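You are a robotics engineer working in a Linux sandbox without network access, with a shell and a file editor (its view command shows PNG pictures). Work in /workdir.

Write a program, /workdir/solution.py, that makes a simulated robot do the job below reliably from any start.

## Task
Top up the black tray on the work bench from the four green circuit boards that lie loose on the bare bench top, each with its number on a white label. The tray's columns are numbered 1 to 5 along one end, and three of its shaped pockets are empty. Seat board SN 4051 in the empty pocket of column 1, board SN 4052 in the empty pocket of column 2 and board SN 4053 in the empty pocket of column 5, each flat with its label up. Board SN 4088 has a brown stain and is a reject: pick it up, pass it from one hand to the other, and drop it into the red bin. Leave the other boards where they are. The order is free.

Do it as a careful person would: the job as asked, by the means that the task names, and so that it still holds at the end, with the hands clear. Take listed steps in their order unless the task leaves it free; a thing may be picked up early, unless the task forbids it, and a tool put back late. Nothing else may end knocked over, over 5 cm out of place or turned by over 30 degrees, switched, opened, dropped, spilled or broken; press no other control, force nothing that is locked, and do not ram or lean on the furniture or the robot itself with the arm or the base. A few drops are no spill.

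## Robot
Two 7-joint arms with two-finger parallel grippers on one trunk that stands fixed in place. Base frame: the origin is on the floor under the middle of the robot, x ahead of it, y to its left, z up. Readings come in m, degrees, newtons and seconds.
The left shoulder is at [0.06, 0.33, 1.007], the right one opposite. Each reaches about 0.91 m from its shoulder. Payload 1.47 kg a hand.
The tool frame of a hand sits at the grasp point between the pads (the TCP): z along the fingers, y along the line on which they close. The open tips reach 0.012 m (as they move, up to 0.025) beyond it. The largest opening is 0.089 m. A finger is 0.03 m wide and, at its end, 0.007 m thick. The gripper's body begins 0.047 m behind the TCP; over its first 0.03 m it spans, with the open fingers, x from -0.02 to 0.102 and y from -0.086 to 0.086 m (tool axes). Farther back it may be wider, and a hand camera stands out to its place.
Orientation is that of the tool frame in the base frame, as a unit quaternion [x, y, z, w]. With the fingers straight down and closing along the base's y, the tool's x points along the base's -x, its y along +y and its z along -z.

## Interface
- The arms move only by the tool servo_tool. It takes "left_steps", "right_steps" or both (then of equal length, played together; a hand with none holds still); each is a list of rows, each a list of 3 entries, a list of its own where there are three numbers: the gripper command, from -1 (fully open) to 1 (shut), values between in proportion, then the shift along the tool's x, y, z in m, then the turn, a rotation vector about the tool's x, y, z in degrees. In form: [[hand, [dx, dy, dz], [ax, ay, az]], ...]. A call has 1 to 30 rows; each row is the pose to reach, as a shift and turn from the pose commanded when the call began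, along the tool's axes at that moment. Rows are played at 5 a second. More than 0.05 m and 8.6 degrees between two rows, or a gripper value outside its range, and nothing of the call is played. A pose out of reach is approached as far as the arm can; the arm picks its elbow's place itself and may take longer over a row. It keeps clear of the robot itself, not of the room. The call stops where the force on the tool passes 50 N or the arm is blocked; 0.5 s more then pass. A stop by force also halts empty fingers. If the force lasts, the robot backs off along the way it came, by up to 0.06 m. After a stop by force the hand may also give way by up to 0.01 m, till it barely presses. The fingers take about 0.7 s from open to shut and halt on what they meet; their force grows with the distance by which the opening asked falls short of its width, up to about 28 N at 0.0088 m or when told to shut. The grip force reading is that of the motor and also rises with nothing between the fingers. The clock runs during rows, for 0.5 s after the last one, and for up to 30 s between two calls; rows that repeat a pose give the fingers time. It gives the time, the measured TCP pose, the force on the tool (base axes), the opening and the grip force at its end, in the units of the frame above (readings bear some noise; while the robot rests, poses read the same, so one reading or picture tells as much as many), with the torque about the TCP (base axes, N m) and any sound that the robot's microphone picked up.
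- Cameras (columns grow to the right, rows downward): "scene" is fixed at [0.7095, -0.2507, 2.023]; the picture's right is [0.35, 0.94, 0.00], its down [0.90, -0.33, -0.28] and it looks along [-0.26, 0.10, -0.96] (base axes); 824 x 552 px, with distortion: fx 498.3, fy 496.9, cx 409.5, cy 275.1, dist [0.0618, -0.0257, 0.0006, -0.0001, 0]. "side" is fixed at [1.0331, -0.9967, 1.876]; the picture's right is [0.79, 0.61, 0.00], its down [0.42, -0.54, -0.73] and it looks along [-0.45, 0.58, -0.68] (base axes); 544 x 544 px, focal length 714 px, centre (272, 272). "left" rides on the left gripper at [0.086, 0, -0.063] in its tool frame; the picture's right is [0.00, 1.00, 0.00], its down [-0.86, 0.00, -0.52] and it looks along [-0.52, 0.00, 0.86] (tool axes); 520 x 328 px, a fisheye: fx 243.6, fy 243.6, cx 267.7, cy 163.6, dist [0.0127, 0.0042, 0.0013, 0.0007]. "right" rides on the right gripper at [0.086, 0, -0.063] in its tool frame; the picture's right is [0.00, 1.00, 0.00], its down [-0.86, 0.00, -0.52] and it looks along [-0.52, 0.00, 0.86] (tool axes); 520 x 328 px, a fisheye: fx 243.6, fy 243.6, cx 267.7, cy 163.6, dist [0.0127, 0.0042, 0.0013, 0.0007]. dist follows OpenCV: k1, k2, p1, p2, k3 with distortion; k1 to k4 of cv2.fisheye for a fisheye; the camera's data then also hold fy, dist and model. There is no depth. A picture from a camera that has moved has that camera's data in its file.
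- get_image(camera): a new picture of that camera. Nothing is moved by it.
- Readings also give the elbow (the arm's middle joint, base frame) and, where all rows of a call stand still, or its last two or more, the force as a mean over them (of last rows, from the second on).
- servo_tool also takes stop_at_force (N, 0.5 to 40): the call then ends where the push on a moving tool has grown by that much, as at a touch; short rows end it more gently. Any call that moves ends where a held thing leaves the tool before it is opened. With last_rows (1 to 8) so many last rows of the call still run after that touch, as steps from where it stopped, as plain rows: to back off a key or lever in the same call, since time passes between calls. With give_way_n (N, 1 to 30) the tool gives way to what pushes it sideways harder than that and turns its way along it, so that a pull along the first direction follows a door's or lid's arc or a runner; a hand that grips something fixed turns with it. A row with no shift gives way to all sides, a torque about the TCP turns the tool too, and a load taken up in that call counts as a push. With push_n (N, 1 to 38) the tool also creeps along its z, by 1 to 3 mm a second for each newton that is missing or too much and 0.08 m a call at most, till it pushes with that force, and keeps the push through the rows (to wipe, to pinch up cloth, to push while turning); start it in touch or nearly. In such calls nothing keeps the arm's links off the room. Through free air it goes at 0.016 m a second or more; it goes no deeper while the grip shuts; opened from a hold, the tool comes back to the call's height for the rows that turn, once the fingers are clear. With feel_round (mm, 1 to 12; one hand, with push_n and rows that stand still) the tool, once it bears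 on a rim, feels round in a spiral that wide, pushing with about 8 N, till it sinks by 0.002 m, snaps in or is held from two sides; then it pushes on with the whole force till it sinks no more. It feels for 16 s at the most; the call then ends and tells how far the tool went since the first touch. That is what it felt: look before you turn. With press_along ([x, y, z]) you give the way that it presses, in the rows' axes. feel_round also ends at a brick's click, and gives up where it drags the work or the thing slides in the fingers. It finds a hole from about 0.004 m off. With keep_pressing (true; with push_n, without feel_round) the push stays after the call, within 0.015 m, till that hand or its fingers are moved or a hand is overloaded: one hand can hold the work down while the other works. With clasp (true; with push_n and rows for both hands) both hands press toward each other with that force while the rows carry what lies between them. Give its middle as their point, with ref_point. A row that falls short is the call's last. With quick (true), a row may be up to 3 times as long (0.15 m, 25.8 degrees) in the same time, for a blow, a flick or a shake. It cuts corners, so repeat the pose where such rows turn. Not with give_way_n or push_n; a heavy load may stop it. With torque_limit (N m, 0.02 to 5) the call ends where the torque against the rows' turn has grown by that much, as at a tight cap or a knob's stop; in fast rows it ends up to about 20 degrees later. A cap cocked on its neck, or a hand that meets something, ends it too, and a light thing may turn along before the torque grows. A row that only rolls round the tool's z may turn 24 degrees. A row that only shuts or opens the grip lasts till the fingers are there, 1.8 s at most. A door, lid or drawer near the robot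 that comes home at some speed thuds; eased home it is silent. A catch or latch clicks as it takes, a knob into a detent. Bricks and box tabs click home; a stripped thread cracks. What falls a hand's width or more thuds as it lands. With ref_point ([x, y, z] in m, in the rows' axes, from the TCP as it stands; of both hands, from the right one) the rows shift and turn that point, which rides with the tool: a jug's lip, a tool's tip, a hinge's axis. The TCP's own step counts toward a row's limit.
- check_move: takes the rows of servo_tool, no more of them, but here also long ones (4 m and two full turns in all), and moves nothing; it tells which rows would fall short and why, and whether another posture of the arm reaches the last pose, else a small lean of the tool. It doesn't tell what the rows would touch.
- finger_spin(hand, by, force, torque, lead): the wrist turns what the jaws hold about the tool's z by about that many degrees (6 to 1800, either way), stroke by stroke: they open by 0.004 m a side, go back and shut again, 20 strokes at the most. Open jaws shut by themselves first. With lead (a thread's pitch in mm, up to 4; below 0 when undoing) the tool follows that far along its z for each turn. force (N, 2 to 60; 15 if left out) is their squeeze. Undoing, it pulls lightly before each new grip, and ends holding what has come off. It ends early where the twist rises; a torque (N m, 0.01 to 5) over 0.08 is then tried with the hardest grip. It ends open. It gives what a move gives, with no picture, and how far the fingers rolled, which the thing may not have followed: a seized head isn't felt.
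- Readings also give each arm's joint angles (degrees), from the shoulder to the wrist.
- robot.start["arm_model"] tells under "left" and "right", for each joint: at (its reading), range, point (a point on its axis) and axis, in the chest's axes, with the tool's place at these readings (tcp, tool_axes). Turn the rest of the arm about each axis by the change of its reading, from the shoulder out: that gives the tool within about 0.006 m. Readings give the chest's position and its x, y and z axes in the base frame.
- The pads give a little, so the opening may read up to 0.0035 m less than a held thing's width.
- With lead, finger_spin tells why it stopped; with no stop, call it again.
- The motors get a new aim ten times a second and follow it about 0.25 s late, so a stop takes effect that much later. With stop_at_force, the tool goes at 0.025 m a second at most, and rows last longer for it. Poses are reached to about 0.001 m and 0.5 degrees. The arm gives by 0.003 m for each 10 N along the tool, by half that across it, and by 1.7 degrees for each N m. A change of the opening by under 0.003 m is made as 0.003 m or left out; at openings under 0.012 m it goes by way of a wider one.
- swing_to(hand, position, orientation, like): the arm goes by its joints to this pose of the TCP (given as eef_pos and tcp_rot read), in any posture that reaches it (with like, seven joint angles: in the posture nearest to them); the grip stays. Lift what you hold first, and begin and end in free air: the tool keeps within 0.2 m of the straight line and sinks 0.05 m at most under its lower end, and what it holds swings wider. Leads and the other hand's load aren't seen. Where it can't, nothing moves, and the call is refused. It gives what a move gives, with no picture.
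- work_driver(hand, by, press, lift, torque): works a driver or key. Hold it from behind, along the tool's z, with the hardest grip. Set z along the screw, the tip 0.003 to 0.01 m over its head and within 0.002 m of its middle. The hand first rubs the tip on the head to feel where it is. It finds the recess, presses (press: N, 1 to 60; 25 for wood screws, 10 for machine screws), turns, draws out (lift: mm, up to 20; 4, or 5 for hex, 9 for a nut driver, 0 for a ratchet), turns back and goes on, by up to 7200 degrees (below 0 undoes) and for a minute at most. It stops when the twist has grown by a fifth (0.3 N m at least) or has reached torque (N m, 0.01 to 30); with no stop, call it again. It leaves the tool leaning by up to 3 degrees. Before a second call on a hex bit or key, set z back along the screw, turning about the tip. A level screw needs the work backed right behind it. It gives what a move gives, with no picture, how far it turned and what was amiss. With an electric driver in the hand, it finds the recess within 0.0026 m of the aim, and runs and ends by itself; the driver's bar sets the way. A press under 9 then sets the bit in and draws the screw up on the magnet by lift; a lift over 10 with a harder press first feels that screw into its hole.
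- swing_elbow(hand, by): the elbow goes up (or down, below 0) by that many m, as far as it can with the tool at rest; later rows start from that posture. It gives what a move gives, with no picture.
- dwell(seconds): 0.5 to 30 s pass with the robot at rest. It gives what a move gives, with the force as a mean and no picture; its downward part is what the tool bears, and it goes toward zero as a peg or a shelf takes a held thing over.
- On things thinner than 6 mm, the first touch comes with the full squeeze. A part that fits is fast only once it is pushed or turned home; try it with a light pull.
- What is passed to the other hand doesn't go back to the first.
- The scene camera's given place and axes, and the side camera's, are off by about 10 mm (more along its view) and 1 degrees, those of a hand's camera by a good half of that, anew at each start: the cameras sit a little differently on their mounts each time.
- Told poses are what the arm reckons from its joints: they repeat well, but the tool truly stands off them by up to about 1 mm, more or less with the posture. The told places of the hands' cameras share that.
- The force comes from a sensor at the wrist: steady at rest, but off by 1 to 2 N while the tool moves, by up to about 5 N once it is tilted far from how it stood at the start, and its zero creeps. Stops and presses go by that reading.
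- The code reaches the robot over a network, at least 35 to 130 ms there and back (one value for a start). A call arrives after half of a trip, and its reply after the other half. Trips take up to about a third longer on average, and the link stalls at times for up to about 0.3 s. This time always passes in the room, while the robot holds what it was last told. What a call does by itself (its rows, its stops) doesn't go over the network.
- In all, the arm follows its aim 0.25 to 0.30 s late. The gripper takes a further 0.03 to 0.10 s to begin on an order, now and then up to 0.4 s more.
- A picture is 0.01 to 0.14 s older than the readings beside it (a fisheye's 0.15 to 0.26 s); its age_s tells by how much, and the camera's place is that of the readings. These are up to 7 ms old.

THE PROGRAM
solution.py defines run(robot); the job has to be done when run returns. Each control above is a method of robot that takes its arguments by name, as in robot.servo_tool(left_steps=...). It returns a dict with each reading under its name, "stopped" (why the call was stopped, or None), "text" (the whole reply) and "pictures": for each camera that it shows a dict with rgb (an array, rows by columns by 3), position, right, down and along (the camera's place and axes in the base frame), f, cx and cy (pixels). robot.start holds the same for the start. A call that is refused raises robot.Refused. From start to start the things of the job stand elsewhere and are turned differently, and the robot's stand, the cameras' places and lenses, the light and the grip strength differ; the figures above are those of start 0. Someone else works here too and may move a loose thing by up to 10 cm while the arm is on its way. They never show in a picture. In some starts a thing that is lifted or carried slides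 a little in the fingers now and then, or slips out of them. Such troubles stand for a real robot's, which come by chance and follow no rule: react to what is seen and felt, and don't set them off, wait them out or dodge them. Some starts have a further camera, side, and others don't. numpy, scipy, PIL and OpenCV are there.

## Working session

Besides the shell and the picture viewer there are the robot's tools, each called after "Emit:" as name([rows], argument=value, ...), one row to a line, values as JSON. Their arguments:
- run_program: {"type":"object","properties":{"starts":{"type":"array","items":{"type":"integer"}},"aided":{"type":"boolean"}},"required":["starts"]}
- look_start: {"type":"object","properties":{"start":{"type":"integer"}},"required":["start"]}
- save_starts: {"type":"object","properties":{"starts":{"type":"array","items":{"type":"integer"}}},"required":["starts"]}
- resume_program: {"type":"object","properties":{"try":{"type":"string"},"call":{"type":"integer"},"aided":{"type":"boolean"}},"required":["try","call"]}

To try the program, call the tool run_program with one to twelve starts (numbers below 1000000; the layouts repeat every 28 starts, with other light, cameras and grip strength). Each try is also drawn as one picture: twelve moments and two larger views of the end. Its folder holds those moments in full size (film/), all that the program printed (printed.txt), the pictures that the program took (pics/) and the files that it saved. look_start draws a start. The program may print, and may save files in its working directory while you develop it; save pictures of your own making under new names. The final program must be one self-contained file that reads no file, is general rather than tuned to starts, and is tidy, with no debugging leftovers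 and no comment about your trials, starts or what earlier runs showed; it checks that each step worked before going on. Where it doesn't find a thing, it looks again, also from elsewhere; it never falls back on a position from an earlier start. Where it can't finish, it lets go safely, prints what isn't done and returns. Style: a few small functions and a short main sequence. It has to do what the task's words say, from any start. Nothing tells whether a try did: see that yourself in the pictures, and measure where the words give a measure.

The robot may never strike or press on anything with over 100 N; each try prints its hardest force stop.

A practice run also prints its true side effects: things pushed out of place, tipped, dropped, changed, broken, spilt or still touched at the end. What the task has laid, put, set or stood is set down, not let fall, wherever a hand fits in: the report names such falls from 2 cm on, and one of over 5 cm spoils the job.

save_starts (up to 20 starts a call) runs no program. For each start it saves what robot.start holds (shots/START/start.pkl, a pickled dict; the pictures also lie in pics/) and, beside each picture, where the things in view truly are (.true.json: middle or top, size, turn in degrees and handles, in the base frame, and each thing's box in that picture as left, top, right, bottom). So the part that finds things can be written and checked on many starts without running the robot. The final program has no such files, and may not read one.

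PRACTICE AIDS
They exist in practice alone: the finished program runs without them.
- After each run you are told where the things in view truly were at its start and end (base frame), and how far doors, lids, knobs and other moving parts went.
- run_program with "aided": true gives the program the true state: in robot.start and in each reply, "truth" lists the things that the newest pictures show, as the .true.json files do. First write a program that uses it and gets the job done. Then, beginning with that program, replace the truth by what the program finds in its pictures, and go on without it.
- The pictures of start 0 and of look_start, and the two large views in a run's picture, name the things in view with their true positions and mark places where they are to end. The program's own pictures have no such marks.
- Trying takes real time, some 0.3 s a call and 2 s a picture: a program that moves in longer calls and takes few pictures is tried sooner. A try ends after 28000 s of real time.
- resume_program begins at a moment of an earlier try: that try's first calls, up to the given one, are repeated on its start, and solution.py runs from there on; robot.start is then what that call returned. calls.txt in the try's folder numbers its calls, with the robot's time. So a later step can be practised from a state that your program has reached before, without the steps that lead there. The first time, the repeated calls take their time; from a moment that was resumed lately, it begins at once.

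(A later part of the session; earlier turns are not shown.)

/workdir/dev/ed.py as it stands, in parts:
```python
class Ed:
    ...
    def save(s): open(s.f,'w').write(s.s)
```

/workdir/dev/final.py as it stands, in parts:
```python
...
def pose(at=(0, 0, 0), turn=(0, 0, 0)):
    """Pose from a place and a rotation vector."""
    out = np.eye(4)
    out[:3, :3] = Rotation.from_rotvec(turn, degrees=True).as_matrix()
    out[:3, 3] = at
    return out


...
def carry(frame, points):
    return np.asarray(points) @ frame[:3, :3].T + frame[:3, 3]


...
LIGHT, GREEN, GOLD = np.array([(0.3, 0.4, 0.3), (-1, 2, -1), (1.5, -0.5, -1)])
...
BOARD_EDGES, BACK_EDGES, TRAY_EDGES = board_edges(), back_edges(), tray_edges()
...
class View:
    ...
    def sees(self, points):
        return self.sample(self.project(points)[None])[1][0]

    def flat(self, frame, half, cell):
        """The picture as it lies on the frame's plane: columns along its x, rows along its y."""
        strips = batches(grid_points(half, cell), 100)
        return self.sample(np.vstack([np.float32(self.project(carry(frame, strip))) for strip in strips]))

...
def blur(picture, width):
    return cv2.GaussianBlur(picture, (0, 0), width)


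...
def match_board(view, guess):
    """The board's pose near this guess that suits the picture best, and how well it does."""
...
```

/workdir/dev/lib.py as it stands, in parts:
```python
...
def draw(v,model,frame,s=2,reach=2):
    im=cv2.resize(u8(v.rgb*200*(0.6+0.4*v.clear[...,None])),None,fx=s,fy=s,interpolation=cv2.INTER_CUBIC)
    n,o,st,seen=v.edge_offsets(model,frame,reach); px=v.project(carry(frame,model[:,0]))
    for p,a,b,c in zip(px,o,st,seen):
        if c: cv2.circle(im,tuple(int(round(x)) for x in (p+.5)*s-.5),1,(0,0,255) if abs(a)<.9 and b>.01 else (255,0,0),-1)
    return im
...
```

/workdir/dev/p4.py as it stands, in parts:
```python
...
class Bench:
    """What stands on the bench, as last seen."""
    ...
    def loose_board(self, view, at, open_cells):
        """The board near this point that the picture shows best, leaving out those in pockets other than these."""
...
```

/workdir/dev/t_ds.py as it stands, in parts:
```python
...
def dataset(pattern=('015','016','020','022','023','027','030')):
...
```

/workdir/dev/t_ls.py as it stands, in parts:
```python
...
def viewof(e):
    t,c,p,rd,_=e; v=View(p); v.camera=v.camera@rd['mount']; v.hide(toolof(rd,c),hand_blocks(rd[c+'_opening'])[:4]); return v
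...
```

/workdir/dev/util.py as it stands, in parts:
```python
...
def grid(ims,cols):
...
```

```bash
cd /workdir/dev; cat p4.py; cat p5.py
```

```text
# ---------------------------------------------------------------- the bench

CLUTTER_HEIGHT, MAP_CELL, MAP_HALF = 0.1, 0.004, (0.52, 0.96)


def clearance(taken):
    """For each cell of a map, how far it lies from the taken ones, specks aside; negative inside them."""
    taken = cv2.morphologyEx(np.uint8(taken), cv2.MORPH_OPEN, np.ones((5, 5)))
    return MAP_CELL * (cv2.distanceTransform(1 - taken, cv2.DIST_L2, 5) - cv2.distanceTransform(taken, cv2.DIST_L2, 5))


class Bench:
    """What stands on the bench, as last seen."""

    def __init__(self):
        self.tray = self.ground = self.bin = self.clutter = self.last_place = None
        self.boards, self.pockets = [], {}

    @property
    def top(self):
        return self.tray[2, 3] - SEAT

    @property
    def foot(self):
        return self.tray @ pose((0.006, 0, -SEAT))

    def pocket(self, number):
        return self.tray @ CELLS[self.pockets[number]]

    def cell_of(self, board, slack=0.008):
        """The cell in whose pocket the board lies flat, if any."""
        for cell, place in CELLS.items():
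            off = carry(inv(self.tray @ place) @ board, BOARD_CORNERS[::2]) - BOARD_CORNERS[::2]
            if np.all(np.abs(off) < (slack + 0.004, slack + 0.004, slack)):
                return cell
        return None

    def update(self, view, tray):
        """Takes the bin, the boards on the bare top and all other things from a picture of the whole bench."""
        self.tray = tray
        self.ground = pose(tray[:3, 3] - SEAT * UP, heading(tray) * UP)
        self.bin = spot_bin(view, self.ground[:3, 3], (0.7, 0.7))
        self.boards = [board for board in spot_boards(view, self.ground, MAP_HALF)
                       if box_gap(board[:3, 3], self.foot, TRAY)[0] > 0]
        self.clutter = clearance(self.other_things(view))

    def other_things(self, view):
        """Map of where the top looks neither bare nor shaded, the known things aside."""
        colours, seen = view.flat(self.ground, MAP_HALF, MAP_CELL / 2)
        red, _, blue = cv2.split(np.log(blur(colours, 1.2)[::2, ::2].clip(0.03)))
        points = carry(self.ground, grid_points(MAP_HALF, MAP_CELL))
        unknown = cv2.erode(np.uint8(seen[::2, ::2]), np.ones((5, 5))) > 0
        boards = [(board, BOARD, 0.012) for board in self.boards]
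        for frame, size, margin in [(self.foot, TRAY, 0.03), (self.bin, BIN, 0.025), *boards]:
            unknown &= box_gap(points, frame, size)[0] > margin
        beside_tray = unknown & (box_gap(points, self.foot, (TRAY[0], TRAY[1] + 0.4, 0))[0] < 0)
        shade, tint = (value - np.percentile(value[beside_tray], 60) for value in (red, red - blue))
        sharp = cv2.morphologyEx(shade, cv2.MORPH_GRADIENT, np.ones((3, 3))) > 0.17
        taken = unknown & (sharp & (cv2.dilate(tint, np.ones((5, 5))) < 0.2) | (shade < -0.38) | (tint < -0.12))
        return cv2.morphologyEx(np.uint8(taken), cv2.MORPH_CLOSE, np.ones((21, 21)))

    def single_out(self, board):
        """Stops counting this board among the things that are in the way."""
        self.boards = [other for other in self.boards if gap(other, board)[0] > 0.04]
        beside = box_gap(carry(self.ground, grid_points(MAP_HALF, MAP_CELL)), board, BOARD)[0]
        self.clutter = clearance((self.clutter < 0) & (beside > 0.004))

    def gaps(self, points):
        """How far the points keep, sideways and upward, from the top, the tray's plate and walls, and each thing."""
        on_map = carry(inv(self.ground), points)[..., :2].clip(np.negative(MAP_HALF), MAP_HALF)
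        cells = ((on_map + MAP_HALF) / MAP_CELL).round().astype(int)
        height = points[..., 2] - self.top
        return np.array([(0 * height - 1, height),
                         box_gap(points, self.foot, (*TRAY[:2], SEAT + PLATE)),
                         box_gap(points, self.foot, TRAY, 0.012),
                         (self.clutter[cells[..., 1], cells[..., 0]], height - CLUTTER_HEIGHT),
                         box_gap(points, self.bin, BIN, 0.004),
                         *[box_gap(points, board, BOARD) for board in self.boards]])

    def low_way(self, tools, held, via):
        """The poses, shifted so that the held board goes by this point and just safely over what is in its way."""
        middles = (tools @ held)[:, :2, 3]
        corners = np.array([middles[0], middles[0] if via is None else via[:2], middles[-1]])
        far = np.cumsum([0, *norm(np.diff(corners, axis=0), axis=1) + 1e-6])
        way = [np.interp(np.linspace(0, far[-1], len(tools)), far, line) for line in corners.T]
        tools[:, :2, 3] += np.transpose(way) - middles
        lifts = np.zeros(len(tools)) - 1
        for points, margin in ((hand_points(0.04), 0.012), (carry(held, BOARD_CORNERS), 0.028)):
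            beside, above = self.gaps(carry_each(tools, points)).swapaxes(0, 1)
            lifts = np.maximum(lifts, np.where(beside < 0.018, margin - above, -1).max((0, 2)))
        lifts[[0, -1]] = lifts[[0, -1]].clip(0)
        steps = np.arange(len(tools))
        tools[:, 2, 3] = (tools[:, 2, 3] + lifts - 0.006 * np.abs(steps - steps[:, None])).max(1)
        return tools

    def tightness(self, points):
        """For each set of points, a cost that grows as it nears anything; what is only roughly known counts more."""
        gaps = self.gaps(points).max(1).min(-1)
        room = np.minimum(gaps[2], (gaps[4:].min(0) + 0.003) / 4)
        unsure = np.interp(gaps[3], (-0.02, -0.001, 0.003, 0.015), (24, 15, 4, 0), left=np.inf)
        return np.where((room > 0.0005) & (gaps[0] > -0.005) & (gaps[1] > -0.002), (0.003 / room) ** 2 + unsure, np.inf)

    def blindness(self, boards, grips):
        """For each board pose and grip, a cost for how much of the board is hidden from the hand's camera."""
        way = np.linspace(0.1, 0.7, 7)[:, None, None, None]
        lines = way * carry_each(grips, [CAMERA]) + (1 - way) * (BOARD_CORNERS[4::2] * 0.9)
        return 6 * (self.gaps(carry_each(boards, lines))[2:].max(1).min((0, 2)) < 0).mean(-1)

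    def planes(self, at):
        """Planes near this point on which a board may lie, either side up: flat, or leaning on the tray's wall."""
        x, y, _ = carry(inv(self.foot), at)
        levels = [pose((*at[:2], self.top + height)) for height in (0, SEAT + PLATE, BIN[2])]
        wall = self.foot @ pose((x, np.sign(y) * (TRAY[1] / 2 - 0.006), TRAY[2]), -90 * np.sign(y) * UP + 90 * UP)
        slopes = [wall @ pose(turn=(tilt, 0, 0)) for tilt in (-70, -55, -40, 20, 35, 50)]
        return levels + slopes + [plane @ pose(0.011 * UP, (180, 0, 0)) for plane in levels[:2] + slopes[::2]]

    def loose_board(self, view, at, open_cells):
        """The board near this point that the picture shows best, leaving out those in pockets other than these."""
        fits = [match_board(view, guess) for plane in self.planes(at) if view.faces(plane) == (plane[2, 2] > 0)
                for guess in spot_boards(view, plane, (0.14, 0.14), 0.4)]
        fits += [(self.tray @ place, 0.75) for cell, place in CELLS.items() if cell not in open_cells]
        counted, found = [], []
        for board, share in sorted(fits, key=lambda fit: -fit[1]):
            ends = view.project(carry(board, [(-0.04, 0, 0), (0.04, 0, 0)]))
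            if share > 0.52 and all(np.abs(ends - other).max() > 14 for other in counted):
                counted.append(ends)
                if self.cell_of(board, 0.011) in (None, *open_cells) and spot_boards(view, board, (0.003, 0.003), 0.5):
                    found.append((board, share - 3 * norm((board[:3, 3] - at)[:2])))
        return max(found, key=lambda fit: fit[1])[0] if found else None

    def free_places(self, board, distances):
        """Level poses round this board, on its support and away from the bench's edge, each with the room round it."""
        support = self.top + (SEAT + PLATE) * (box_gap(board[:3, 3], self.foot, TRAY)[0] < -0.006)
        places = np.array([(x, y, support) for distance in distances for x, y in disc(*board[:2, 3], distance)])
        beside, above = self.gaps(places + 0.002 * UP).swapaxes(0, 1)
        room = np.minimum(np.where(above < 0, beside, 1).min(0), TRAY[0] / 2 - carry(inv(self.foot), places)[:, 0])
        return [(pose(places[k]), room[k]) for k in np.argsort(-room) if room[k] > 0.02]

    def refit_bin(self, view):
        """Measures the bin anew, unless its place is mostly hidden."""
        if view.flat(self.bin @ pose(BIN[2] * UP), np.divide(BIN[:2], 2), 0.01)[1].mean() > 0.3:
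            self.bin = spot_bin(view, self.bin[:3, 3], (0.22, 0.22))

    def in_bin(self, view):
        """Whether the picture shows a board inside the bin and not across its rim."""
        self.refit_bin(view)
        rim = self.bin @ pose(BIN[2] * UP)
        inside, around = (green_area(view, rim, np.divide(BIN[:2], 2) + margin) for margin in (0.002, 0.016))
        return inside > 3 and around - inside < 1


# ---------------------------------------------------------------- grips

def tips_at(point, yaw, lean, opening, roll=0):
    """Tool pose that puts the finger tips on this point; as it leans more, their lower corner."""
    corner = -0.015 * np.sign(lean)
    shift = corner * max(0, 1 - abs(lean) / 45) ** 2
    tips = pose(point) @ pointing_down(yaw) @ pose((shift, 0, 0), (roll, lean, 0))
    return tips @ pose((-corner, 0, -tip_reach(opening)))


def aimed(at, distance, yaw, lean):
    """Tool pose whose camera has this point at that distance, a little above the middle of its picture."""
    turned = pointing_down(yaw, lean)
    return pose(at - carry(turned, CAMERA + distance * np.array([-0.326, 0, 0.946]))) @ turned


def stances(places, yaws, pitches):
    """Board poses over each place, turned and pitched, with their lowest corner at its height."""
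    turns = [pose(turn=yaw * UP) @ pose(turn=(0, pitch, 0)) for yaw in yaws for pitch in pitches]
    standing = [pose(-carry(turn, BOARD_CORNERS)[:, 2].min() * UP) @ turn for turn in turns]
    return np.array([place @ stance for place in places for stance in standing])


# Ways to hold a board: the tool's pose on it, the width between the fingers, and a cost.
# The least lean is that at which the hand's camera still sees enough of the board.
CONNECTOR_GRIPS = [(tips_at((*CONNECTOR, height), yaw, lean, width), width, cost + shallow + (lean / 25) ** 2)
                   for yaw, width, least, cost in ((0, 0.035, -30, 0), (90, 0.018, -30, 1),
                                                   (-90, 0.018, -30, 1), (180, 0.035, 0, 2))
                   for lean in range(least, 50, 10) for height, shallow in ((0.007, 0), (0.0095, 3))]
UNDERSIDE_GRIPS = [(pose(turn=(180, 0, 0)) @ tips_at(point, yaw, 55, width), width, 0)
                   for point, yaw, width in (((0.024, 0, -0.009), 180, 0.058), ((-0.026, 0.0095, -0.009), 0, 0.039))]
EDGE_GRIP = pose((0.012 + tip_reach(BOARD[1]), 0, 0.001)) @ pointing_down(180, 90)

# Ways to put the shut fingers on a board: lean, roll and a cost.
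SLIDING_TILTS = [(0, 0, 0), (-15, 0, 1), (15, 0, 1), (30, 0, 2), (48, 0, 4), (0, -35, 3), (0, 35, 3)]


# ---------------------------------------------------------------- the job

Plan = collections.namedtuple("Plan", "cost arm board grip width goal")

# Joint angles of a parked arm from which it comes back over the bench with its elbow up.
PARKED_POSTURE = np.array([-30, -35, -37, 104, -21, 104, 24])

# Where on and round the tray to look for a board that the overview does not show.
SEARCH_PATTERN = [(0.12, -0.1), (0.12, 0.1), (0.16, -0.3), (-0.05, 0.3),
                  (0.16, -0.55), (-0.05, 0.1), (0.16, 0.3), (-0.15, 0.45)]


class Job:
    """The steps of the job, and what is still to do."""

    def __init__(self, robot):
        readings = dict(robot.start)
        self.robot, self.bench = robot, Bench()
        self.arms = [Arm(robot, readings, self.bench, name) for name in ("left", "right")]
        self.todo, self.places, self.setbacks, self.passed_to = set(NUMBERS), [], 0, None
        self.ahead, self.failed_surveys, self.tried_poses, self.chance = 0, 0, [], np.random.default_rng(0)

    def other(self, arm):
        return self.arms[arm is self.arms[0]]

    def easiest(self, costs, what):
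        """Index of the lowest cost; after setbacks, other good choices get their turn."""
        costs = np.array(costs) + self.chance.uniform(0, 0.3 * min(self.setbacks, 6), np.shape(costs))
        if not np.isfinite(costs).any():
            raise Trouble(f"there is no way to {what}")
        return np.unravel_index(costs.argmin(), costs.shape)

    def strain(self, arm, tools, openings):
        """For each tool pose, a cost for being tight, awkward or tried in vain; infinite where the hand cannot be."""
        shape, tools = np.shape(tools)[:-2], np.reshape(tools, (-1, 4, 4))
        hands = [carry(tool, hand_points(width)) for tool, width in zip(tools, np.broadcast_to(openings, shape).flat)]
        costs = self.bench.tightness(np.array(hands))
        costs += [3 * sum(near(tool, tried, 0.015, 25) for tried in self.tried_poses) for tool in tools]
        if np.isfinite(costs).any():
            costs[np.isfinite(costs)] += arm.effort(tools[np.isfinite(costs)])
        return costs.reshape(shape)

    def park(self, arm, spin=0):
        """Takes the arm aside, clear of the bench and of the scene camera's view, and undoes its elbow's drift."""
        arm.travel(arm.placed(self.ahead - 90 * arm.sense, 0.33, BENCH_HEIGHT + 0.3, 0, 0, spin))
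        posture = PARKED_POSTURE + arm.sense * np.array([self.ahead, 0, 0, 0, 0, 0, -spin])
        if abs(arm.read("joint angles")[0] - posture[0]) > 24:
            arm.swing_to(arm.tool, posture)

    def look_at(self, at, distances):
        """A picture of this point, taken by the handier camera from one of these distances."""
        views = [(distance, aimed(at, distance, yaw, lean))
                 for distance in distances for yaw in range(0, 360, 24) for lean in (-10, 0, 15, 30, 45)]
        distances, tools = zip(*[(distance, tool) for distance, tool in views
                                 if carry(tool, hand_points(OPEN))[:, 2].min() > at[2] + 0.02])
        costs = [self.strain(arm, tools, OPEN) + (10 * np.array(distances)) ** 4
                 + [1.5 * far + abs(spin) / 400 for _, far, *_, spin in map(arm.polar, tools)] for arm in self.arms]
        side, choice = self.easiest(costs, "look there")
        arm = self.arms[side]
        self.park(self.other(arm))
        if arm.grip > -1:
            arm.set_opening(OPEN)
        arm.reach(tools[choice])
        return arm.look()

    def overview(self, eye):
        """A picture of the whole bench, by this arm's camera or else the scene camera, and the tray's rough pose."""
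        for arm in self.arms:
            for spin in (0, 60, -60, 120):
                if arm.gauged < 0.75 and arm.grip == -1:
                    self.park(arm, spin)
                    arm.look()
            self.park(arm)
        if eye:
< truncated lines 265-319 >
... the bin in which to let the reject go, and their costs."""
        goals = stances([self.bench.bin @ pose(height * UP) for height in (0.02, 0.04, 0.065)], (0, 180), (0, -45, -65))
        return goals, np.repeat([0, 2, 6], 6)

    def meetings(self, taker):
        """Poses low over the tray in which this arm can take the board by its edges, and their costs."""
        places = [pose(carry(self.bench.tray, (x, y, PLATE + 0.03))) for x in (0.15, 0.07) for y in (-0.08, 0, 0.08)]
        goals = stances(places, (90 if taker.name == "left" else -90) + np.arange(-60, 61, 20), (-25, -45))
        costs = self.strain(taker, goals @ EDGE_GRIP, OPEN) + taker.effort(goals @ EDGE_GRIP @ pose(-0.1 * UP))
        costs += 8 * np.maximum(0.62, [taker.polar(goal)[1] for goal in goals]) - 5
        costs += self.strain(taker, self.drops()[0] @ EDGE_GRIP, 0.068).min()
        return goals[np.argsort(costs)[:16]], np.sort(costs)[:16]

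    def goals(self, arm, board, number):
        """Where this arm may take the board, and the costs; a board without a number lies upside down."""
        if number is None:
            places = [place for place, _ in self.bench.free_places(board, (0.04, 0.1))[:3]]
            return stances(places or [board], range(0, 360, 30), (-70, 70)), 0
        if number != REJECT:
            return np.array([self.bench.pocket(number) @ pose(0.008 * UP)]), 0
        return self.drops() if arm is self.passed_to else self.meetings(self.other(arm))

    def plan(self, arm, board, number, boards):
        """The best way for this arm to take the board from one of these poses, which come with costs."""
        grips, widths, costs = map(np.array, zip(*(CONNECTOR_GRIPS if number else UNDERSIDE_GRIPS)))
        if number == REJECT and arm is not self.passed_to:
            costs = np.where(carry_each(grips, hand_points(0.04))[..., 0].max(1) < 0.085, costs, np.inf)
        poses, extra = map(np.array, zip(*boards))
        starts = self.strain(arm, poses[:, None] @ grips, widths + 0.016) + self.bench.blindness(poses, grips)
        starts += costs + extra[:, None]
        if not np.isfinite(starts).any():
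            return Plan(np.inf, arm, *[None] * 4)
        good = np.argsort(starts.min(0))[:12 if number == REJECT else None]
        goals, costs = self.goals(arm, board, number)
        ends = self.strain(arm, goals @ grips[good, None], widths[good, None] + 0.01) + costs
        totals = starts[:, good, None] + ends + self.bench.blindness(goals, grips[good]).T
        start, grip, goal = self.easiest(totals.clip(max=99), "take the board")
        return Plan(totals[start, grip, goal], arm, poses[start], grips[good[grip]], widths[good[grip]], goals[goal])

    def hover(self, arm, board, grip, opening):
        """Brings the hand over its place on the board, and gives the board's pose as seen from there."""
        self.tried_poses.append(board @ grip)
        self.park(self.other(arm))
        arm.travel(board @ grip)
        arm.set_opening(opening)
        arm.reach(pose(0.025 * UP) @ board @ grip)
        seen = fit_board(arm.look(), [board])
        if not near(board, seen, 0.01, 10):
            raise Trouble("the board is not where it was expected")
        return seen

    def slide(self, board, goal, worth=np.inf):
        """Slides the board to the goal under a finger tip, if that is worth its cost; tells whether it did."""
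        at = carry(board, (0.006, 0.004, 0.004 * (board[2, 2] > 0)))
        tools, tilted = map(np.array, zip(*[(tips_at(at, self.ahead + yaw, lean, 0, roll), cost)
                                            for yaw in range(0, 360, 30) for lean, roll, cost in SLIDING_TILTS]))
        shift = pose(np.append(goal[:2, 3], board[2, 3]), (heading(goal) - heading(board)) * UP) @ pose(-board[:3, 3])
        costs = [self.strain(arm, [tools, shift @ tools], 0).max(0) + tilted for arm in self.arms]
        if np.min(costs) >= worth:
            return False
        side, choice = self.easiest(costs + self.bench.blindness([board], inv(board) @ tools), "slide the board")
        arm, grip = self.arms[side], inv(board) @ tools[choice]
        tool = self.hover(arm, board, grip, 0) @ grip
        self.bench.last_place = goal[:3, 3]
        arm.move(pose(-0.015 * UP) @ tool, touch=3)
        arm.move(shift @ pose(-0.001 * UP) @ arm.tool, touch=12, push_n=6, press_along=(-arm.tool[2, :3]).tolist())
        arm.move(pose(0.03 * UP) @ arm.tool)
        self.places.insert(0, goal[:3, 3])
        return True

    def topple(self, board):
        """Pushes a steeply leaning board along its support by the lower corner, so that it slides flat."""
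        outward = heading(np.sign(board[2, 2]) * board[:, 2:])
        foot = pose((*board[:2, 3], carry(board, BOARD_CORNERS[::2])[:, 2].min() + 0.003), outward * UP)
        strokes = [[foot @ tips_at(at, yaw, 0, 0, roll) for at in ((0.016, 0.068 * end, 0), (0.02, -0.015 * end, 0))]
                   for end in (-1, 1) for yaw in (0, 180) for roll in range(-40, 41, 10)]
        side, choice = self.easiest([self.strain(arm, strokes, 0).max(1) for arm in self.arms], "lay the board flat")
        arm, (start, goal) = self.arms[side], strokes[choice]
        self.tried_poses.append(start)
        self.park(self.other(arm))
        arm.set_opening(0)
        arm.reach(start)
        arm.move(goal, touch=5)
        arm.move(pose(0.05 * UP) @ arm.tool)
        self.places.insert(0, carry(foot, (0.03, 0, 0)))

    def make_room(self, board, number, arms, cost):
        """Slides a board that costs this much to take to a better place, if there is one; tells whether it did."""
        if number in COLUMNS and near(board, self.bench.pocket(number), 0.015, 15):
            return self.slide(board, self.bench.pocket(number))
        level = pose(turn=heading(board) * UP) @ (np.eye(4) if number else pose(0.011 * UP, (180, 0, 0)))
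        places = [(place, 7 - 50 * min(room, 0.08) + 100 * max(0, min(arm.polar(place)[1] for arm in arms) - 0.8))
                  for place, room in self.bench.free_places(board, [0.045])]
        freed = [(place @ pose(turn=turn * UP) @ level, extra + abs(turn) / 30)
                 for place, extra in sorted(places, key=lambda pair: pair[1])[:4] for turn in (0, -35, 35)]
        if not freed:
            return False
        better = min((self.plan(arm, board, number, freed) for arm in arms), key=lambda plan: plan.cost)
        if better.cost < cost and self.slide(board, better.board, cost):
            return True
        return cost == np.inf and any(self.slide(board, place) for place, _ in freed[::3])

    def pick(self, plan):
        """Lifts the board as planned, and checks how it is held."""
        arm = plan.arm
        board = self.hover(arm, plan.board, plan.grip, plan.width + 0.016)
        if not arm.move(board @ plan.grip, touch=4) and not near(arm.tool, board @ plan.grip, 0.003, 3):
            raise Trouble("the fingers met something")
        self.bench.last_place = board[:3, 3]
        arm.take(board, plan.width)
        self.tried_poses.pop()
        arm.move(pose(0.028 * UP) @ arm.tool)
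        if board[2, 2] > 0:
            arm.check_hold()

    def draw_in(self, arm):
        """Takes a board that was lifted near the bench's edge inward, as far as there is room."""
        tray, tool = self.bench.tray, arm.tool
        for _ in np.arange(0.175, carry(inv(tray), (tool @ arm.held)[:3, 3])[0], 0.01):
            farther = pose(-0.01 * tray[:3, 0]) @ tool
            corners = carry_each([farther @ arm.held], BOARD_CORNERS)
            if np.isinf(self.strain(arm, [farther], 0.035) + self.bench.tightness(corners)):
                break
            tool = farther
        if not near(arm.tool, tool, 0.005, 1):
            arm.move(tool, touch=6)

    def convey(self, arm, goal):
        """Carries the board to above a pose over the tray, crossing the wall squarely."""
        self.draw_in(arm)
        tray = self.bench.tray
        entry = carry(inv(tray), (arm.tool @ arm.held)[:3, 3]).clip((0, -0.13, 0), (0.168, 0.13, 0))
        arm.travel(goal @ inv(arm.held), carry(tray, entry))
        arm.refuge = arm.tool

    def align(self, arm, number):
        """Measures board and pocket in one picture; gives the board's pose and the camera's place, from the pocket."""
        view = arm.check_hold()
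        view.hide(arm.tool @ arm.held, [BOARD_CORNERS])
        self.bench.tray = fit_tray(view, self.bench.tray)
        back = inv(self.bench.pocket(number))
        return back @ arm.tool @ arm.held, carry(back, view.camera[:3, 3])

    def seat(self, arm, number):
        """Lowers the board into its pocket till the finger tips meet the tray, and lets it go.

        If it lands on the rim, its height is known, and with that how far off it was seen."""
        def above(height):
            return self.bench.pocket(number) @ pose(height * UP - miss) @ inv(arm.held)

        miss = np.zeros(3)
        self.convey(arm, self.bench.pocket(number) @ pose(0.025 * UP))
        self.align(arm, number)
        for tries in range(8):
            arm.move(above(0.025), touch=4)
            if not near(self.align(arm, number)[0], pose(0.025 * UP - miss), 0.0025, 2):
                continue
            bottom = above(PLATE - carry(inv(arm.held), hand_blocks(arm.read("opening")))[..., 2].min())
            arm.move(bottom, touch=3)
            if arm.tool[2, 3] < bottom[2, 3] + 0.0035:
                break
            board, camera = self.align(arm, number)
            ray = board[:3, 3] - camera
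            miss = ray / ray[2] * np.clip(PLATE - carry(board, BOARD_CORNERS)[:, 2].min(), -0.003, 0.003)
            miss = (miss + self.chance.uniform(-0.0003, 0.0003, 3) * tries) * (1, 1, 0)
        else:
            raise Trouble(f"board SN {number} does not go into its pocket")
        arm.release()
        arm.move(pose(0.03 * UP) @ arm.tool)
        pocket = self.bench.pocket(number)
        board = fit_board(self.look_at(pocket[:3, 3], (0.135, 0.15, 0.18)), [pocket, pocket @ pose(0.008 * UP)])
        if self.bench.cell_of(board, 0.005) != self.bench.pockets[number]:
            raise Trouble(f"board SN {number} does not lie flat in its pocket")

    def hand_over(self, giver, meeting):
        """The other hand takes the board by its edges, from the label's end."""
        taker = self.other(giver)
        self.convey(giver, meeting)
        taker.set_opening(OPEN)
        taker.travel(giver.tool @ giver.held @ EDGE_GRIP @ pose(-0.1 * UP))
        giver.check_hold()
        board = giver.tool @ giver.held
        taker.move(board @ EDGE_GRIP @ pose(-0.045 * UP))
        if not taker.move(board @ EDGE_GRIP, touch=5):
            raise Trouble("the taking hand met something")
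        taker.take(board, BOARD[1])
        giver.release(0.016)
        if taker.read("opening") > BOARD[1] - 0.004:
            self.passed_to = taker
        giver.move(giver.tool @ pose(-0.05 * UP))
        self.park(giver)
        taker.check_hold()

    def discard(self, arm):
        """Lets the board go low inside the bin."""
        def low():
            goals, costs = self.drops()
            tools = goals @ inv(arm.held)
            costs = costs + self.strain(arm, tools, 0.068) + [gap(arm.tool, tool)[1] / 90 for tool in tools]
            return tools[self.easiest(costs, "reach the bin")]

        arm.travel(pose(0.07 * UP) @ low())
        view = arm.look()
        view.hide(arm.tool @ arm.held, [BOARD_CORNERS])
        self.bench.refit_bin(view)
        arm.reach(low())
        arm.release()
        self.park(arm)
        if not self.binned():
            raise Trouble("the reject is not in the bin")

    def turn_over(self, arm, goal):
        """Stands the board on one end, leaning label up, and lets it lie down."""
        arm.travel(goal @ inv(arm.held))
        arm.move(pose(-0.01 * UP) @ goal @ inv(arm.held), touch=3)
        arm.release(0.05)
        arm.move(pose(0.05 * UP) @ arm.tool)
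        self.places.insert(0, goal[:3, 3])

    def handle(self, board):
        """Takes one loose board a step further: frees it, turns it over, seats it or discards it."""
        bench = self.bench
        bench.single_out(board)
        board, number = self.identify(board) if board[2, 2] > 0 else (board, None)
        if bench.cell_of(board):
            return self.done(number) if bench.cell_of(board) == bench.pockets.get(number) else None
        arms = [self.passed_to] if self.passed_to and number not in COLUMNS else self.arms
        plan = min((self.plan(arm, board, number, [(board, 0)]) for arm in arms), key=lambda plan: plan.cost)
        if plan.cost == np.inf and abs(board[2, 2]) < 0.75:
            return self.topple(board)
        if plan.cost > 8 and self.make_room(board, number, arms, plan.cost):
            return
        if plan.cost == np.inf:
            raise Trouble("the board cannot be taken where it lies")
        self.pick(plan)
        if number is None:
            return self.turn_over(plan.arm, plan.goal)
        if number != REJECT:
            self.seat(plan.arm, number)
        else:
            if plan.arm is not self.passed_to:
                self.hand_over(plan.arm, plan.goal)
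            self.discard(self.passed_to)
        self.done(number)

    def step(self):
        """Looks at the next place, and handles the board that lies there."""
        if not self.places:
            return self.survey()
        at = np.append(self.places.pop(0)[:2], self.bench.top + 0.03)
        board = self.bench.loose_board(self.look_at(at, [0.2]), at, self.open_cells())
        if board is not None and (REJECT in self.todo or box_gap(board[:3, 3], self.bench.bin, BIN)[0] > 0):
            self.handle(board)

    def let_go(self, arm):
        """Sets down a board that is still held, at the last safe place if it gets there, and lifts the hand clear."""
        self.attempt(lambda: arm.held is None or arm.travel(arm.refuge), tries=2)
        if arm.held is not None:
            arm.move(pose(-0.25 * UP) @ arm.tool, touch=3)
        if arm.grip == 1:
            arm.release(0.012)
        self.park(arm)

    def clear_hands(self):
        for arm in sorted(self.arms, key=lambda arm: arm.held is not None):
            self.attempt(functools.partial(self.let_go, arm), tries=3)

    def attempt(self, action, tries=1):
        """Tells whether the action worked; each failure calls for a new survey."""
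        for _ in range(tries):
            try:
                action()
                return True
            except (Trouble, self.robot.Refused) as trouble:
                print(f"Setback: {trouble}")
                self.places, self.setbacks = [], self.setbacks + 1
        return False


def run(robot):
    job = Job(robot)
    for _ in range(70):
        if job.todo and not job.attempt(job.step):
            job.clear_hands()
    job.clear_hands()
    for number in sorted(job.todo):
        print(f"Not done: board SN {number}")
```

```bash
cd /workdir/dev; cat p2.py; cat c0.txt c1.txt; cat t_393b.py; cat t_ds.py
```

```text
# ---------------------------------------------------------------- shapes

LIGHT, GREEN, GOLD = np.array([(0.3, 0.4, 0.3), (-1, 2, -1), (1.5, -0.5, -1)])
BOARD, TRAY, BIN = (0.092, 0.058, 0.0136), (0.58, 0.42, 0.075), (0.16, 0.115, 0.06)
BOARD_CORNERS = np.array(list(itertools.product((-0.5, 0, 0.5), (-0.5, 0.5), (0, 1)))) * BOARD
PCB, CONNECTOR = 0.0016, (-0.034, -0.01)
OUTLINE = [(46, -29), (46, 29), (-13, 29), (-13, 10), (-46, 10), (-46, -29)]
POCKET = [(48.3, -31), (48.3, 31), (-16, 31), (-16, 12), (-48.3, 12), (-48.3, -31)]
PLATE, SEAT = 0.014, 0.031
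CAMERA = np.array([0.086, 0, -0.063])
CELLS = {(row, column): pose((0.168 - 0.112 * row, 0.0735 * (column - 3), 0))
         for row in range(4) for column in range(1, 6)}


def rectangle(x0, x1, y0, y1):
    return [(x1, y0), (x1, y1), (x0, y1), (x0, y0)]


def disc(x, y, radius):
    return [(x + radius * np.cos(a), y + radius * np.sin(a)) for a in np.arange(8) * np.pi / 4]


# What is on a board: outline (mm), height (mm), brightness.
PARTS = {"label": (rectangle(31.8, 40.8, -5, 21), 1.7, 1.0),
         "pins": (rectangle(5.6, 19, -3.6, 9.8), 1.8, 0.95),
         "chip": (rectangle(7.1, 17.5, -2.1, 8.3), 2.6, 0.3),
         "coil": (rectangle(-9.5, -0.5, 14.8, 25.3), 5.0, 0.3),
         "resistor": (rectangle(-8.6, -3.2, -19.7, -7.7), 3.0, 0.85),
         "diode": (rectangle(8.4, 14.8, 15.5, 23.7), 3.5, 0.85),
         "fuse": (rectangle(24.3, 28.3, -7.7, 0.3), 3.0, 0.85),
         "crystal": (rectangle(20, 28.3, 18.3, 22.5), 4.0, 0.95),
         "pad": (disc(41, -24, 3.1), 1.6, 0.85),
         "other pad": (disc(41, 24, 3.1), 1.6, 0.85),
         "can": (disc(18.6, -18.9, 5.5), 9.0, 0.8),
         "other can": (disc(34.3, -16.7, 5.5), 9.0, 0.8),
         "connector": (rectangle(-44.5, -25.5, -27.5, 7.5), 13.6, 0.25)}

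# Digits as pen strokes, in tenths of a millimetre.
STROKES = {"0": [0, 18, 7, 14, 10, 5, 10, -5, 7, -14, 0, -18, -7, -14, -10, -5, -10, 5, -7, 14, 0, 18],
           "1": [-9, 11, 1, 18, 1, -17, -10, -17, 13, -17],
           "2": [-10, 11, -6, 17, 1, 18, 7, 16, 10, 9, 7, 2, -6, -9, -10, -17, 13, -17],
           "3": [-10, 11, -6, 17, 1, 18, 7, 16, 9, 9, 5, 2, -3, 1, 6, 0, 11, -8, 8, -15, 0, -18, -7, -16, -11, -10],
           "5": [11, 18, -7, 18, -9, 0, -3, 4, 5, 4, 10, -2, 11, -8, 7, -15, 0, -18, -7, -16, -11, -11],
           "8": [0, 1, 7, 4, 9, 10, 6, 16, 0, 18, -6, 16, -9, 10, -7, 4,
                 7, -1, 10, -8, 7, -15, 0, -18, -7, -15, -10, -8, -7, -1, 0, 1]}


def edges(corners, height, colour, spacing, margin=0.0):
    """Rows of point, direction, outward normal and colour change along a flat polygon (mm)."""
    rows = []
    corners = np.array([(x, y, height) for x, y in corners]) / 1000
    for one, other in zip(corners, np.roll(corners, -1, 0)):
        length = norm(other - one) * 1000
        along = (other - one) / norm(other - one)
        count = max(1, round((length - 2 * margin) / spacing))
        for far in margin + (np.arange(count) + 0.5) / count * (length - 2 * margin):
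            rows.append([one + along * far / 1000, along, np.cross(along, UP), colour])
    return np.array(rows)


def board_edges():
    rim = edges(OUTLINE, 1.6, -GREEN, 3.5, 1)
    colours = {**dict.fromkeys(("label", "pins", "resistor", "diode", "fuse"), GREEN),
               **dict.fromkeys(("chip", "coil"), LIGHT), **dict.fromkeys(("pad", "other pad"), -GOLD)}
    parts = [edges(*PARTS[name][:2], colour, 3, 0.5) for name, colour in colours.items()]
    return np.vstack([rim[rim[:, 0, 0] > -0.02], *parts])


def back_edges():
    """The outline of a board that lies upside down, sloping from its connector to its cans."""
    rim = edges(OUTLINE, 0, -GREEN, 3.5, 1)
    rim[:, 0, 2] = 0.07 * rim[:, 0, 0]
    return rim


def tray_edges():
    rim = edges(POCKET, 1000 * PLATE, 2 * LIGHT, 7, 4)
    rim = rim[norm(rim[:, 0, :2] - (-0.048, CONNECTOR[1]), axis=1) > 0.011]
    return np.vstack([rim + [cell[:3, 3], [0] * 3, [0] * 3, [0] * 3] for cell in CELLS.values()])


def box_gap(points, frame, size, wall=np.inf):
    """How far the points keep from a box on the frame's plane, or from its walls: sideways, and upward."""
    local = carry(inv(frame), points)
    out = np.abs(local[..., :2]) - np.divide(size[:2], 2)
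    beside = norm(out.clip(0), axis=-1) + out.max(-1).clip(max=0)
    return np.maximum(beside, -wall - beside), local[..., 2] - size[2]


def grid_points(half, cell):
    """Points of a grid on the plane z = 0, this far to each side of the origin."""
    x, y = np.meshgrid(*(np.arange(-round(h / cell), round(h / cell) + 1) * cell for h in half))
    return np.dstack([x, y, 0 * x])


def tip_reach(opening):
    """How far the finger tips stand beyond the TCP."""
    return np.sqrt(0.055 ** 2 - (opening / 2 - 0.009) ** 2) - 0.03


def finger_edges(opening):
    half, tip = opening / 2, tip_reach(opening) - 0.0027
    rows = []
    for side in (-1, 1):
        x, y, z = np.eye(3) * [1, side, 1]
        for k in np.linspace(0, 1, 6):
            rows += [[0.016 * x + (half + 0.0068) * y + (tip - 0.002 - 0.007 * k) * z, z, y, LIGHT],
                     [0.016 * x + (half + 0.0035 + 0.0025 * k) * y + tip * z, y, z, LIGHT],
                     [-0.0144 * x + (half + 0.0002) * y + (tip - 0.006 - 0.022 * k) * z, z, -y, LIGHT],
                     [(0.01 - 0.02 * k) * x + half * y + (tip + 0.00127) * z, x, -y, LIGHT]]
    return np.array(rows)


def hand_blocks(opening):
    """The hand as convex blocks, each given by its corners in the tool frame; the fingers come first."""
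    half, tip = opening / 2, tip_reach(opening)
    root = [(half, tip - 0.042), (half + 0.015, tip - 0.042)]
    finger = root + [(half, tip), (half + 0.009, tip)]
    link = root + [(0.051 + 0.8 * half, tip - 0.066 - 0.35 * half), (0.012, -0.08)]
    blocks = [[(x, side * y, z) for x in (-width, width) for y, z in section]
              for width, section in ((0.016, finger), (0.013, link)) for side in (-1, 1)]
    blocks.append([(x, y, z) for width, z in ((0.022, -0.047), (0.05, -0.22))
                   for x in (-width, width) for y in (-0.05, 0.05)])
    for x, z in (((-0.058, -0.03), (-0.08, -0.12)), ((0.07, 0.105), (-0.06, -0.1))):
        blocks.append(list(itertools.product(x, (-0.02, 0.02), z)))
    return np.array(blocks)


@functools.cache
def hand_points(opening):
    """Points all over the hand, and close together on the slanted outer edges of the fingers' links."""
    blocks = hand_blocks(opening)
    one, other = np.triu_indices(8, 1)
    between = [blocks[:, one] * k + blocks[:, other] * (1 - k) for k in (0.3, 0.7)]
    slants = np.linspace(blocks[2:4, 1::4], blocks[2:4, 2::4], 12)
    return np.vstack([points.reshape(-1, 3) for points in (blocks, *between, slants)])


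BOARD_EDGES, BACK_EDGES, TRAY_EDGES = board_edges(), back_edges(), tray_edges()


# ---------------------------------------------------------------- seeing

class View:
    """A picture, its colour cast taken out, with its camera."""

    def __init__(self, picture):
        self.lens = picture
        self.camera = frame_of(*(picture[key] for key in ("right", "down", "along", "position")))
        rgb = picture["rgb"].astype(np.float32)
        light = rgb.mean(2)
        bright = (light > np.percentile(light, 50)) & (rgb.max(2) < 250)
        cast = np.median(rgb[bright] / light[bright, None], 0)
        self.rgb = rgb / (cast * np.percentile(light, 90)).astype(np.float32)
        self.clear = np.ones(light.shape, np.uint8)
        if picture.get("model") == "fisheye":
            rows, columns = np.indices(light.shape)
            self.clear[np.hypot(columns - picture["cx"], rows - picture["cy"]) > 1.02 * picture["f"]] = 0

    def project(self, points):
        x, y, z = np.moveaxis(carry(inv(self.camera), points), -1, 0)
        lens = self.lens
        k = lens.get("dist", np.zeros(5))
        if lens.get("model") == "fisheye":
            off = np.hypot(x, y) + 1e-9
            angle = np.arctan2(off, z)
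            scale = angle * np.polyval([*k[::-1], 1], angle ** 2) / off
            u, v = x * scale, y * scale
        else:
            x, y = x / z, y / z
            square = x * x + y * y
            scale = np.polyval([k[4], k[1], k[0], 1], np.minimum(square, 1.5))
            u = x * scale + 2 * k[2] * x * y + k[3] * (square + 2 * x * x)
            v = y * scale + 2 * k[3] * x * y + k[2] * (square + 2 * y * y)
        return np.stack([lens["cx"] + lens["f"] * u, lens["cy"] + lens.get("fy", lens["f"]) * v], -1)

    def hide(self, frame, blocks):
        """Marks what these blocks cover as unseen."""
        for block in blocks:
            hull = cv2.convexHull(self.project(carry(frame, block)).round().astype(np.int32))
            cv2.fillConvexPoly(self.clear, hull, 0)
            cv2.polylines(self.clear, [hull], True, 0, 5)

    def sample(self, pixels):
        """Colours at a grid of pixels, and whether they are seen."""
        pixels = pixels.astype(np.float32)
        seen = cv2.remap(self.clear, pixels, None, cv2.INTER_NEAREST) > 0
        return cv2.remap(self.rgb, pixels, None, cv2.INTER_CUBIC), seen

    def faces(self, frame):
        return carry(inv(frame), self.camera[:3, 3])[2] > 0

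    def sees(self, points):
        return self.sample(self.project(points)[None])[1][0]

    def flat(self, frame, half, cell):
        """The picture as it lies on the frame's plane: columns along its x, rows along its y."""
        strips = batches(grid_points(half, cell), 100)
        return self.sample(np.vstack([np.float32(self.project(carry(frame, strip))) for strip in strips]))

    def edge_offsets(self, model, frame, reach):
        """For each edge point: its pixel normal, how far along it the edge is seen, its strength, whether in view."""
        at, ahead, outside = (self.project(carry(frame, model[:, 0] + 0.001 * way))
                              for way in (0, model[:, 1], model[:, 2]))
        along = (ahead - at) / norm(ahead - at, axis=1, keepdims=True)
        normal = along[:, ::-1] * [1, -1]
        size = ((outside - at) * normal).sum(1)
        normal *= np.sign(size)[:, None]
        steps = np.arange(-reach - 2, reach + 2.1, 0.5)
        line = at[:, None] + steps[:, None] * normal[:, None]
        colours = sum(self.sample(line + side * along[:, None])[0] for side in (-1, 0, 1)) / 3
        rise = np.gradient(gaussian_filter1d((colours @ model[:, 3, :, None])[..., 0], 1.5, mode="nearest"), axis=1)
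        best = 3 + (rise * np.exp(-0.25 * (steps / reach) ** 2))[:, 3:-3].argmax(1)
        before, peak, after = (rise[np.arange(len(at)), best + k] for k in (-1, 0, 1))
        offset = steps[best] + np.clip(0.25 * (after - before) / np.maximum(2 * peak - before - after, 1e-6), -0.5, 0.5)
        return normal, offset, peak, self.sample(at[None])[1][0] & (np.abs(size) > 0.2)

    def fit(self, model, guess, slack, reaches=(6, 4, 2.5, 2)):
        """The pose near the guess at which the model's edges lie on the picture's, and the share that do.

        slack: how far the guess may be off along (mm) and about (degrees) its axes."""
        def placed(change):
            return guess @ pose(change[:3] / 1000, change[3:])

        change = np.zeros(6)
        prior = np.diag(1 / np.square(slack))
        for reach in reaches:
            normal, offset, strength, seen = self.edge_offsets(model, placed(change), reach)
            if seen.sum() < 20:
                return guess, 0.0
            across = [(self.project(carry(placed(change + nudge), model[:, 0])) * normal).sum(1)
                      for nudge in np.vstack([np.zeros(6), 0.1 * np.eye(6)])]
            slope = (np.array(across[1:]) - across[0]).T / 0.1
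            trust = seen * np.clip(strength / 0.012 - 0.25, 0, 1)
            step = np.zeros(6)
            for width in np.geomspace(reach, reach / 4, 8):
                weight = trust / (1 + ((offset - slope @ step) / width) ** 2) ** 2
                step = np.linalg.solve((slope.T * weight) @ slope + prior, (slope.T * weight) @ offset - prior @ change)
            change = change + step
        return placed(change), (trust * (np.abs(offset - slope @ step) < 0.9)).sum() / seen.sum()
023_start323 51 old None new (array([ 487. , -350.1,  906.3,  106. , -104.5,   35.1]), 0.85)
027_start325 30 old (array([ 628.7, -371.1,  892.2,   -6.8,  179.7,   -0. ]), 0.79) new (array([ 628.1, -371.6,  896.3,    7.9, -178.4,  -13.6]), 0.81)
030_start354 68 old None new (array([503.1, -55.2, 883.2, -92.1, 124.9,  37.3]), 0.53)
125 compared
020_start207 30 old None new (array([ 664.3, -199.6,  880.7,   94.2, -119.1,   39.7]), 0.53)
023_start323 40 old None new (array([ 605.9, -339. ,  899.4,   95.7, -118.7,   37.9]), 0.21)
023_start323 66 old None new (array([ 483.2, -368.2,  927.1,  103. , -115.8,   34.8]), 0.69)
027_start329 24 old None new (array([ 712.8, -144.9,  904.3,   99.4, -108.6,   41.7]), 0.53)
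128 compared
from lib import *
import lib
R='/workdir/runs/036_start393/pics/'
def cam(p): return frame_of(*(p[k] for k in ("right","down","along","position")))
s=start(0); TOLD=inv(toolof(s,'right'))@cam(s['pictures']['right'])
def gauge(n):
    p=pic(R+n); v=View(p); tool=v.camera@inv(TOLD)
    f,share=v.fit(finger_edges(.0888),tool,[6,6,6,.3,.3,.6],(20,12,6,3,2))
    return inv(v.camera)@tool@inv(f)@v.camera,share
M,sh=max((gauge(n) for n in ('014_right','021_right','148_right')),key=lambda x:x[1])
def view(n):
    v=View(pic(R+n)); tool=v.camera@inv(TOLD); v.camera=v.camera@M; v.hide(tool,hand_blocks(.0888)[:4]); return v
b=Bench(); sv=View(pic(R+'140_scene')); rough=spot_tray(sv,pose((.55,0,.911)),(.6,.95))
tray=fit_tray(view('148_right'),rough); sv.camera=tray@inv(rough)@sv.camera; b.update(sv,tray); b.pockets={'4051':(1,1),'4052':(1,2),'4053':(0,5)}
AT={n:np.r_[(lambda c:c[:3,3]+.2*(c[:3,2]-.23*c[:3,1]))(view(n).camera)[:2],b.top+.03] for n in ('152_right','440_right','496_right','569_right','628_right','693_right','751_right')}
def rel(B):
    L=inv(b.foot)@B; return (L[:3,3]*1000).round(), 'normal',(-L[:3,2]).round(2),'x',L[:3,0].round(2)
if __name__=='__main__':
  print('tray',six(tray),'true',carry(inv(b.foot),(.781,-.273,.905)),[six(x)[:2] for x in b.boards])
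  for n,at in AT.items():
    v=view(n); print(n,carry(inv(b.foot),at).round(3)); x,y,_=carry(inv(b.foot),at)
    for h,tilt in ((.045,-55),(.03,-35),(.065,-55),(.075,-70)):
        pl=b.foot@pose((x,np.sign(y)*TRAY[1]/2,h),-90*np.sign(y)*UP+90*UP)@pose(turn=(180+tilt,0,0))
        if v.faces(pl): continue
        for g in spot_boards(v,pl,(.14,.14),.5):
            f,s_=v.fit(BACK_EDGES,g,[5,5,6,6,6,5],(14,10,6,4,2.5,2)); f,s_=v.fit(BACK_EDGES,f,[5,5,5,4,4,5],(3,2))
            if s_>.55: print('   ',h,tilt,*rel(f),round(s_,2),round(match_board(v,f)[1],2))
from t_ls import *
import glob,os
def dataset(pattern=('015','016','020','022','023','027','030')):
    for run in sorted(os.path.basename(os.path.dirname(p)) for p in glob.glob('/workdir/runs/*/log.pkl')):
        if run[:3] not in pattern: continue
        E=open(f'/workdir/runs/{run}/events.txt').read().split('\n'); L=log(run)
        for k,l in enumerate(E):
            if ' loose ' not in l or ' look ' not in E[k-1]: continue
            i=int(E[k-1].split()[2]); a,r=l.split('loose')[1].split(']',1)
            at=np.array(re.findall(r'-?\d+\.',a),float)/1000
            r=np.array(re.findall(r'-?\d+\.\d*',r),float)
            yield run,i,L[i],at,(pose(r[:3]/1000,r[3:]) if len(r) else None)
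def maps(v,plane):
    cell=.003; green, light, cover = board_templates(cell, 6, True); rim = len(cover[0]) // 2
    colours, seen = v.flat(plane @ pose(PCB * UP), np.array([10+rim]*2) * cell, cell / 2)
    colours = blur(colours * seen[..., None], 1)[::2, ::2]
    br = np.float32(colours @ LIGHT); gr = np.float32(colours @ GREEN / (blur(br, 3) + 0.1))
    c=np.array(br.shape)//2; cs=np.array([c-rim+(i,j) for i in range(-4,5) for j in range(-4,5)])
    mid=np.abs(cs-(c-rim)).max(1)<=1
    hp=lambda x,s: x-blur(x,s)
    out=[likeness(gr,cs,green,[cv2.dilate(o,np.ones((5,5))) for o in cover]),likeness(br,cs,light,cover**4)]
    for s in (3,5):
        T=np.array([l-blur(l*c_,s)/np.maximum(blur(c_,s),.01) for l,c_ in zip(light,cover)])
        out+= [likeness(hp(br,s),cs,T,cover**4)]
    out+=[likeness(br/(blur(br,8)+.1),cs,light,cover**4)]
    return [(o[mid][:,0].max(),o[:,5:-4].max(),np.minimum(o,out[0])[:,5:-4].max()) for o in out]
if __name__=='__main__':
    rows=[];names=[]
    for run,i,e,at,B in dataset():
        if B is None or B[2,2]<0: continue
        rows.append(maps(viewof(e),B)); names.append((run,i))
    rows=np.array(rows); pickle.dump((rows,names),open('ds.pkl','wb')); print(rows.shape)
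    for k,n in enumerate(('g','l','hp3','hp5','div8')): print(n,'true',np.percentile(rows[:,k,0],[0,1,5,25,50]).round(2),'wrong turn',np.percentile(rows[:,k,1],[50,95,100]).round(2),'min with g',np.percentile(rows[:,k,2],[50,95,100]).round(2))
    import t_376b as t
    for n in ('065_right','090_right','393_right','412_right'):
        v=t.view(n); print(n,np.round(maps(v,match_board(v,t.true)[0]),2)[:,0])
```

```bash
cd /workdir/dev; cat > t_393h.py <<'EOF'
from t_ds import *
b=Bench(); ims=[]
want={('023_start323',51),('023_start323',66),('030_start354',68),('020_start207',30),('027_start329',24),('027_start325',30)}
for run,i,e,at,B in dataset(('020','023','027','030')):
    if (run,i) not in want: continue
    v=viewof(e); b.tray=e[3]['tray']; N=b.loose_board(v,at,[])
    if N is None: print(run,i,None); continue
    patch = N @ pose((0.016, 0, 0)), (0.024, 0.024)
    col,seen=v.flat(*patch,.001)
    print(run,i,six(N),round(float(match_board(v,N)[1]),2),'seen',v.sees(carry(N,BACK_EDGES[:,0])).mean().round(2),'patch seen',seen.mean().round(2),'std',(blur(col,1)@LIGHT)[seen].std().round(3),(col@LIGHT)[seen].mean().round(3))
    ims.append(draw(v,BACK_EDGES,N,1))
save('g',grid(ims,3))
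EOF
python t_393h.py; cat t_s2.py | head -40; grep -n "def save" -A5 *.py | head
```

```text
020_start207 30 [ 664.3 -199.6  880.7   94.2 -119.1   39.7] 0.53 seen 1.0 patch seen 1.0 std 0.135 0.659
023_start323 51 [ 487.  -350.1  906.3  106.  -104.5   35.1] 0.85 seen 0.7 patch seen 0.77 std 0.144 0.845
023_start323 66 [ 483.2 -368.2  927.1  103.  -115.8   34.8] 0.69 seen 1.0 patch seen 1.0 std 0.158 0.641
027_start325 30 [ 628.1 -371.6  896.3    7.9 -178.4  -13.6] 0.81 seen 1.0 patch seen 1.0 std 0.041 0.971
027_start329 24 [ 712.8 -144.9  904.3   99.4 -108.6   41.7] 0.53 seen 1.0 patch seen 1.0 std 0.17 0.735
030_start354 68 [503.1 -55.2 883.2 -92.1 124.9  37.3] 0.53 seen 1.0 patch seen 1.0 std 0.159 0.443
from t_ls import *
def looks(run,a,b): return [int(l.split()[2]) for l in open(f'/workdir/runs/{run}/events.txt') if ' look ' in l and a<=float(l.split()[0])<=b]
if __name__=='__main__':
  ims=[]
  for run,ts in (('014_start16',(186.3,188.1,573.4,575.6)),('014_start3',(255.8,257.8,260.5)),('014_start20',(285.4,374.2))):
    L=log(run)
    for t in ts:
        i=looks(run,t-.01,t+.01)[0]; v=viewof(L[i]); rd=L[i][3]; tool=toolof(rd,L[i][1])
        if rd['held'] is not None: print(run,i,t,'board',six(tool@rd['held']),'tray',six(rd['tray']),'mount',six(rd['mount']))
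        im=L[i][2]['rgb'].copy(); cv2.putText(im,f'{run[4:]} {i}',(5,20),0,.6,(255,255,0),2); ims.append(im)
  save('g',grid(ims,3))
ed.py:7:    def save(s): open(s.f,'w').write(s.s)
--
util.py:10:def save(name,rgb,s=1):
util.py-11-    if s!=1: rgb=cv2.resize(rgb,None,fx=s,fy=s,interpolation=cv2.INTER_CUBIC)
util.py-12-    cv2.imwrite(f'/workdir/dev/v/{name}.png',rgb[...,::-1] if rgb.ndim==3 else rgb)
util.py-13-def grid(ims,cols):
util.py-14-    h=max(i.shape[0] for i in ims); w=max(i.shape[1] for i in ims)
util.py-15-    rows=(len(ims)+cols-1)//cols
```

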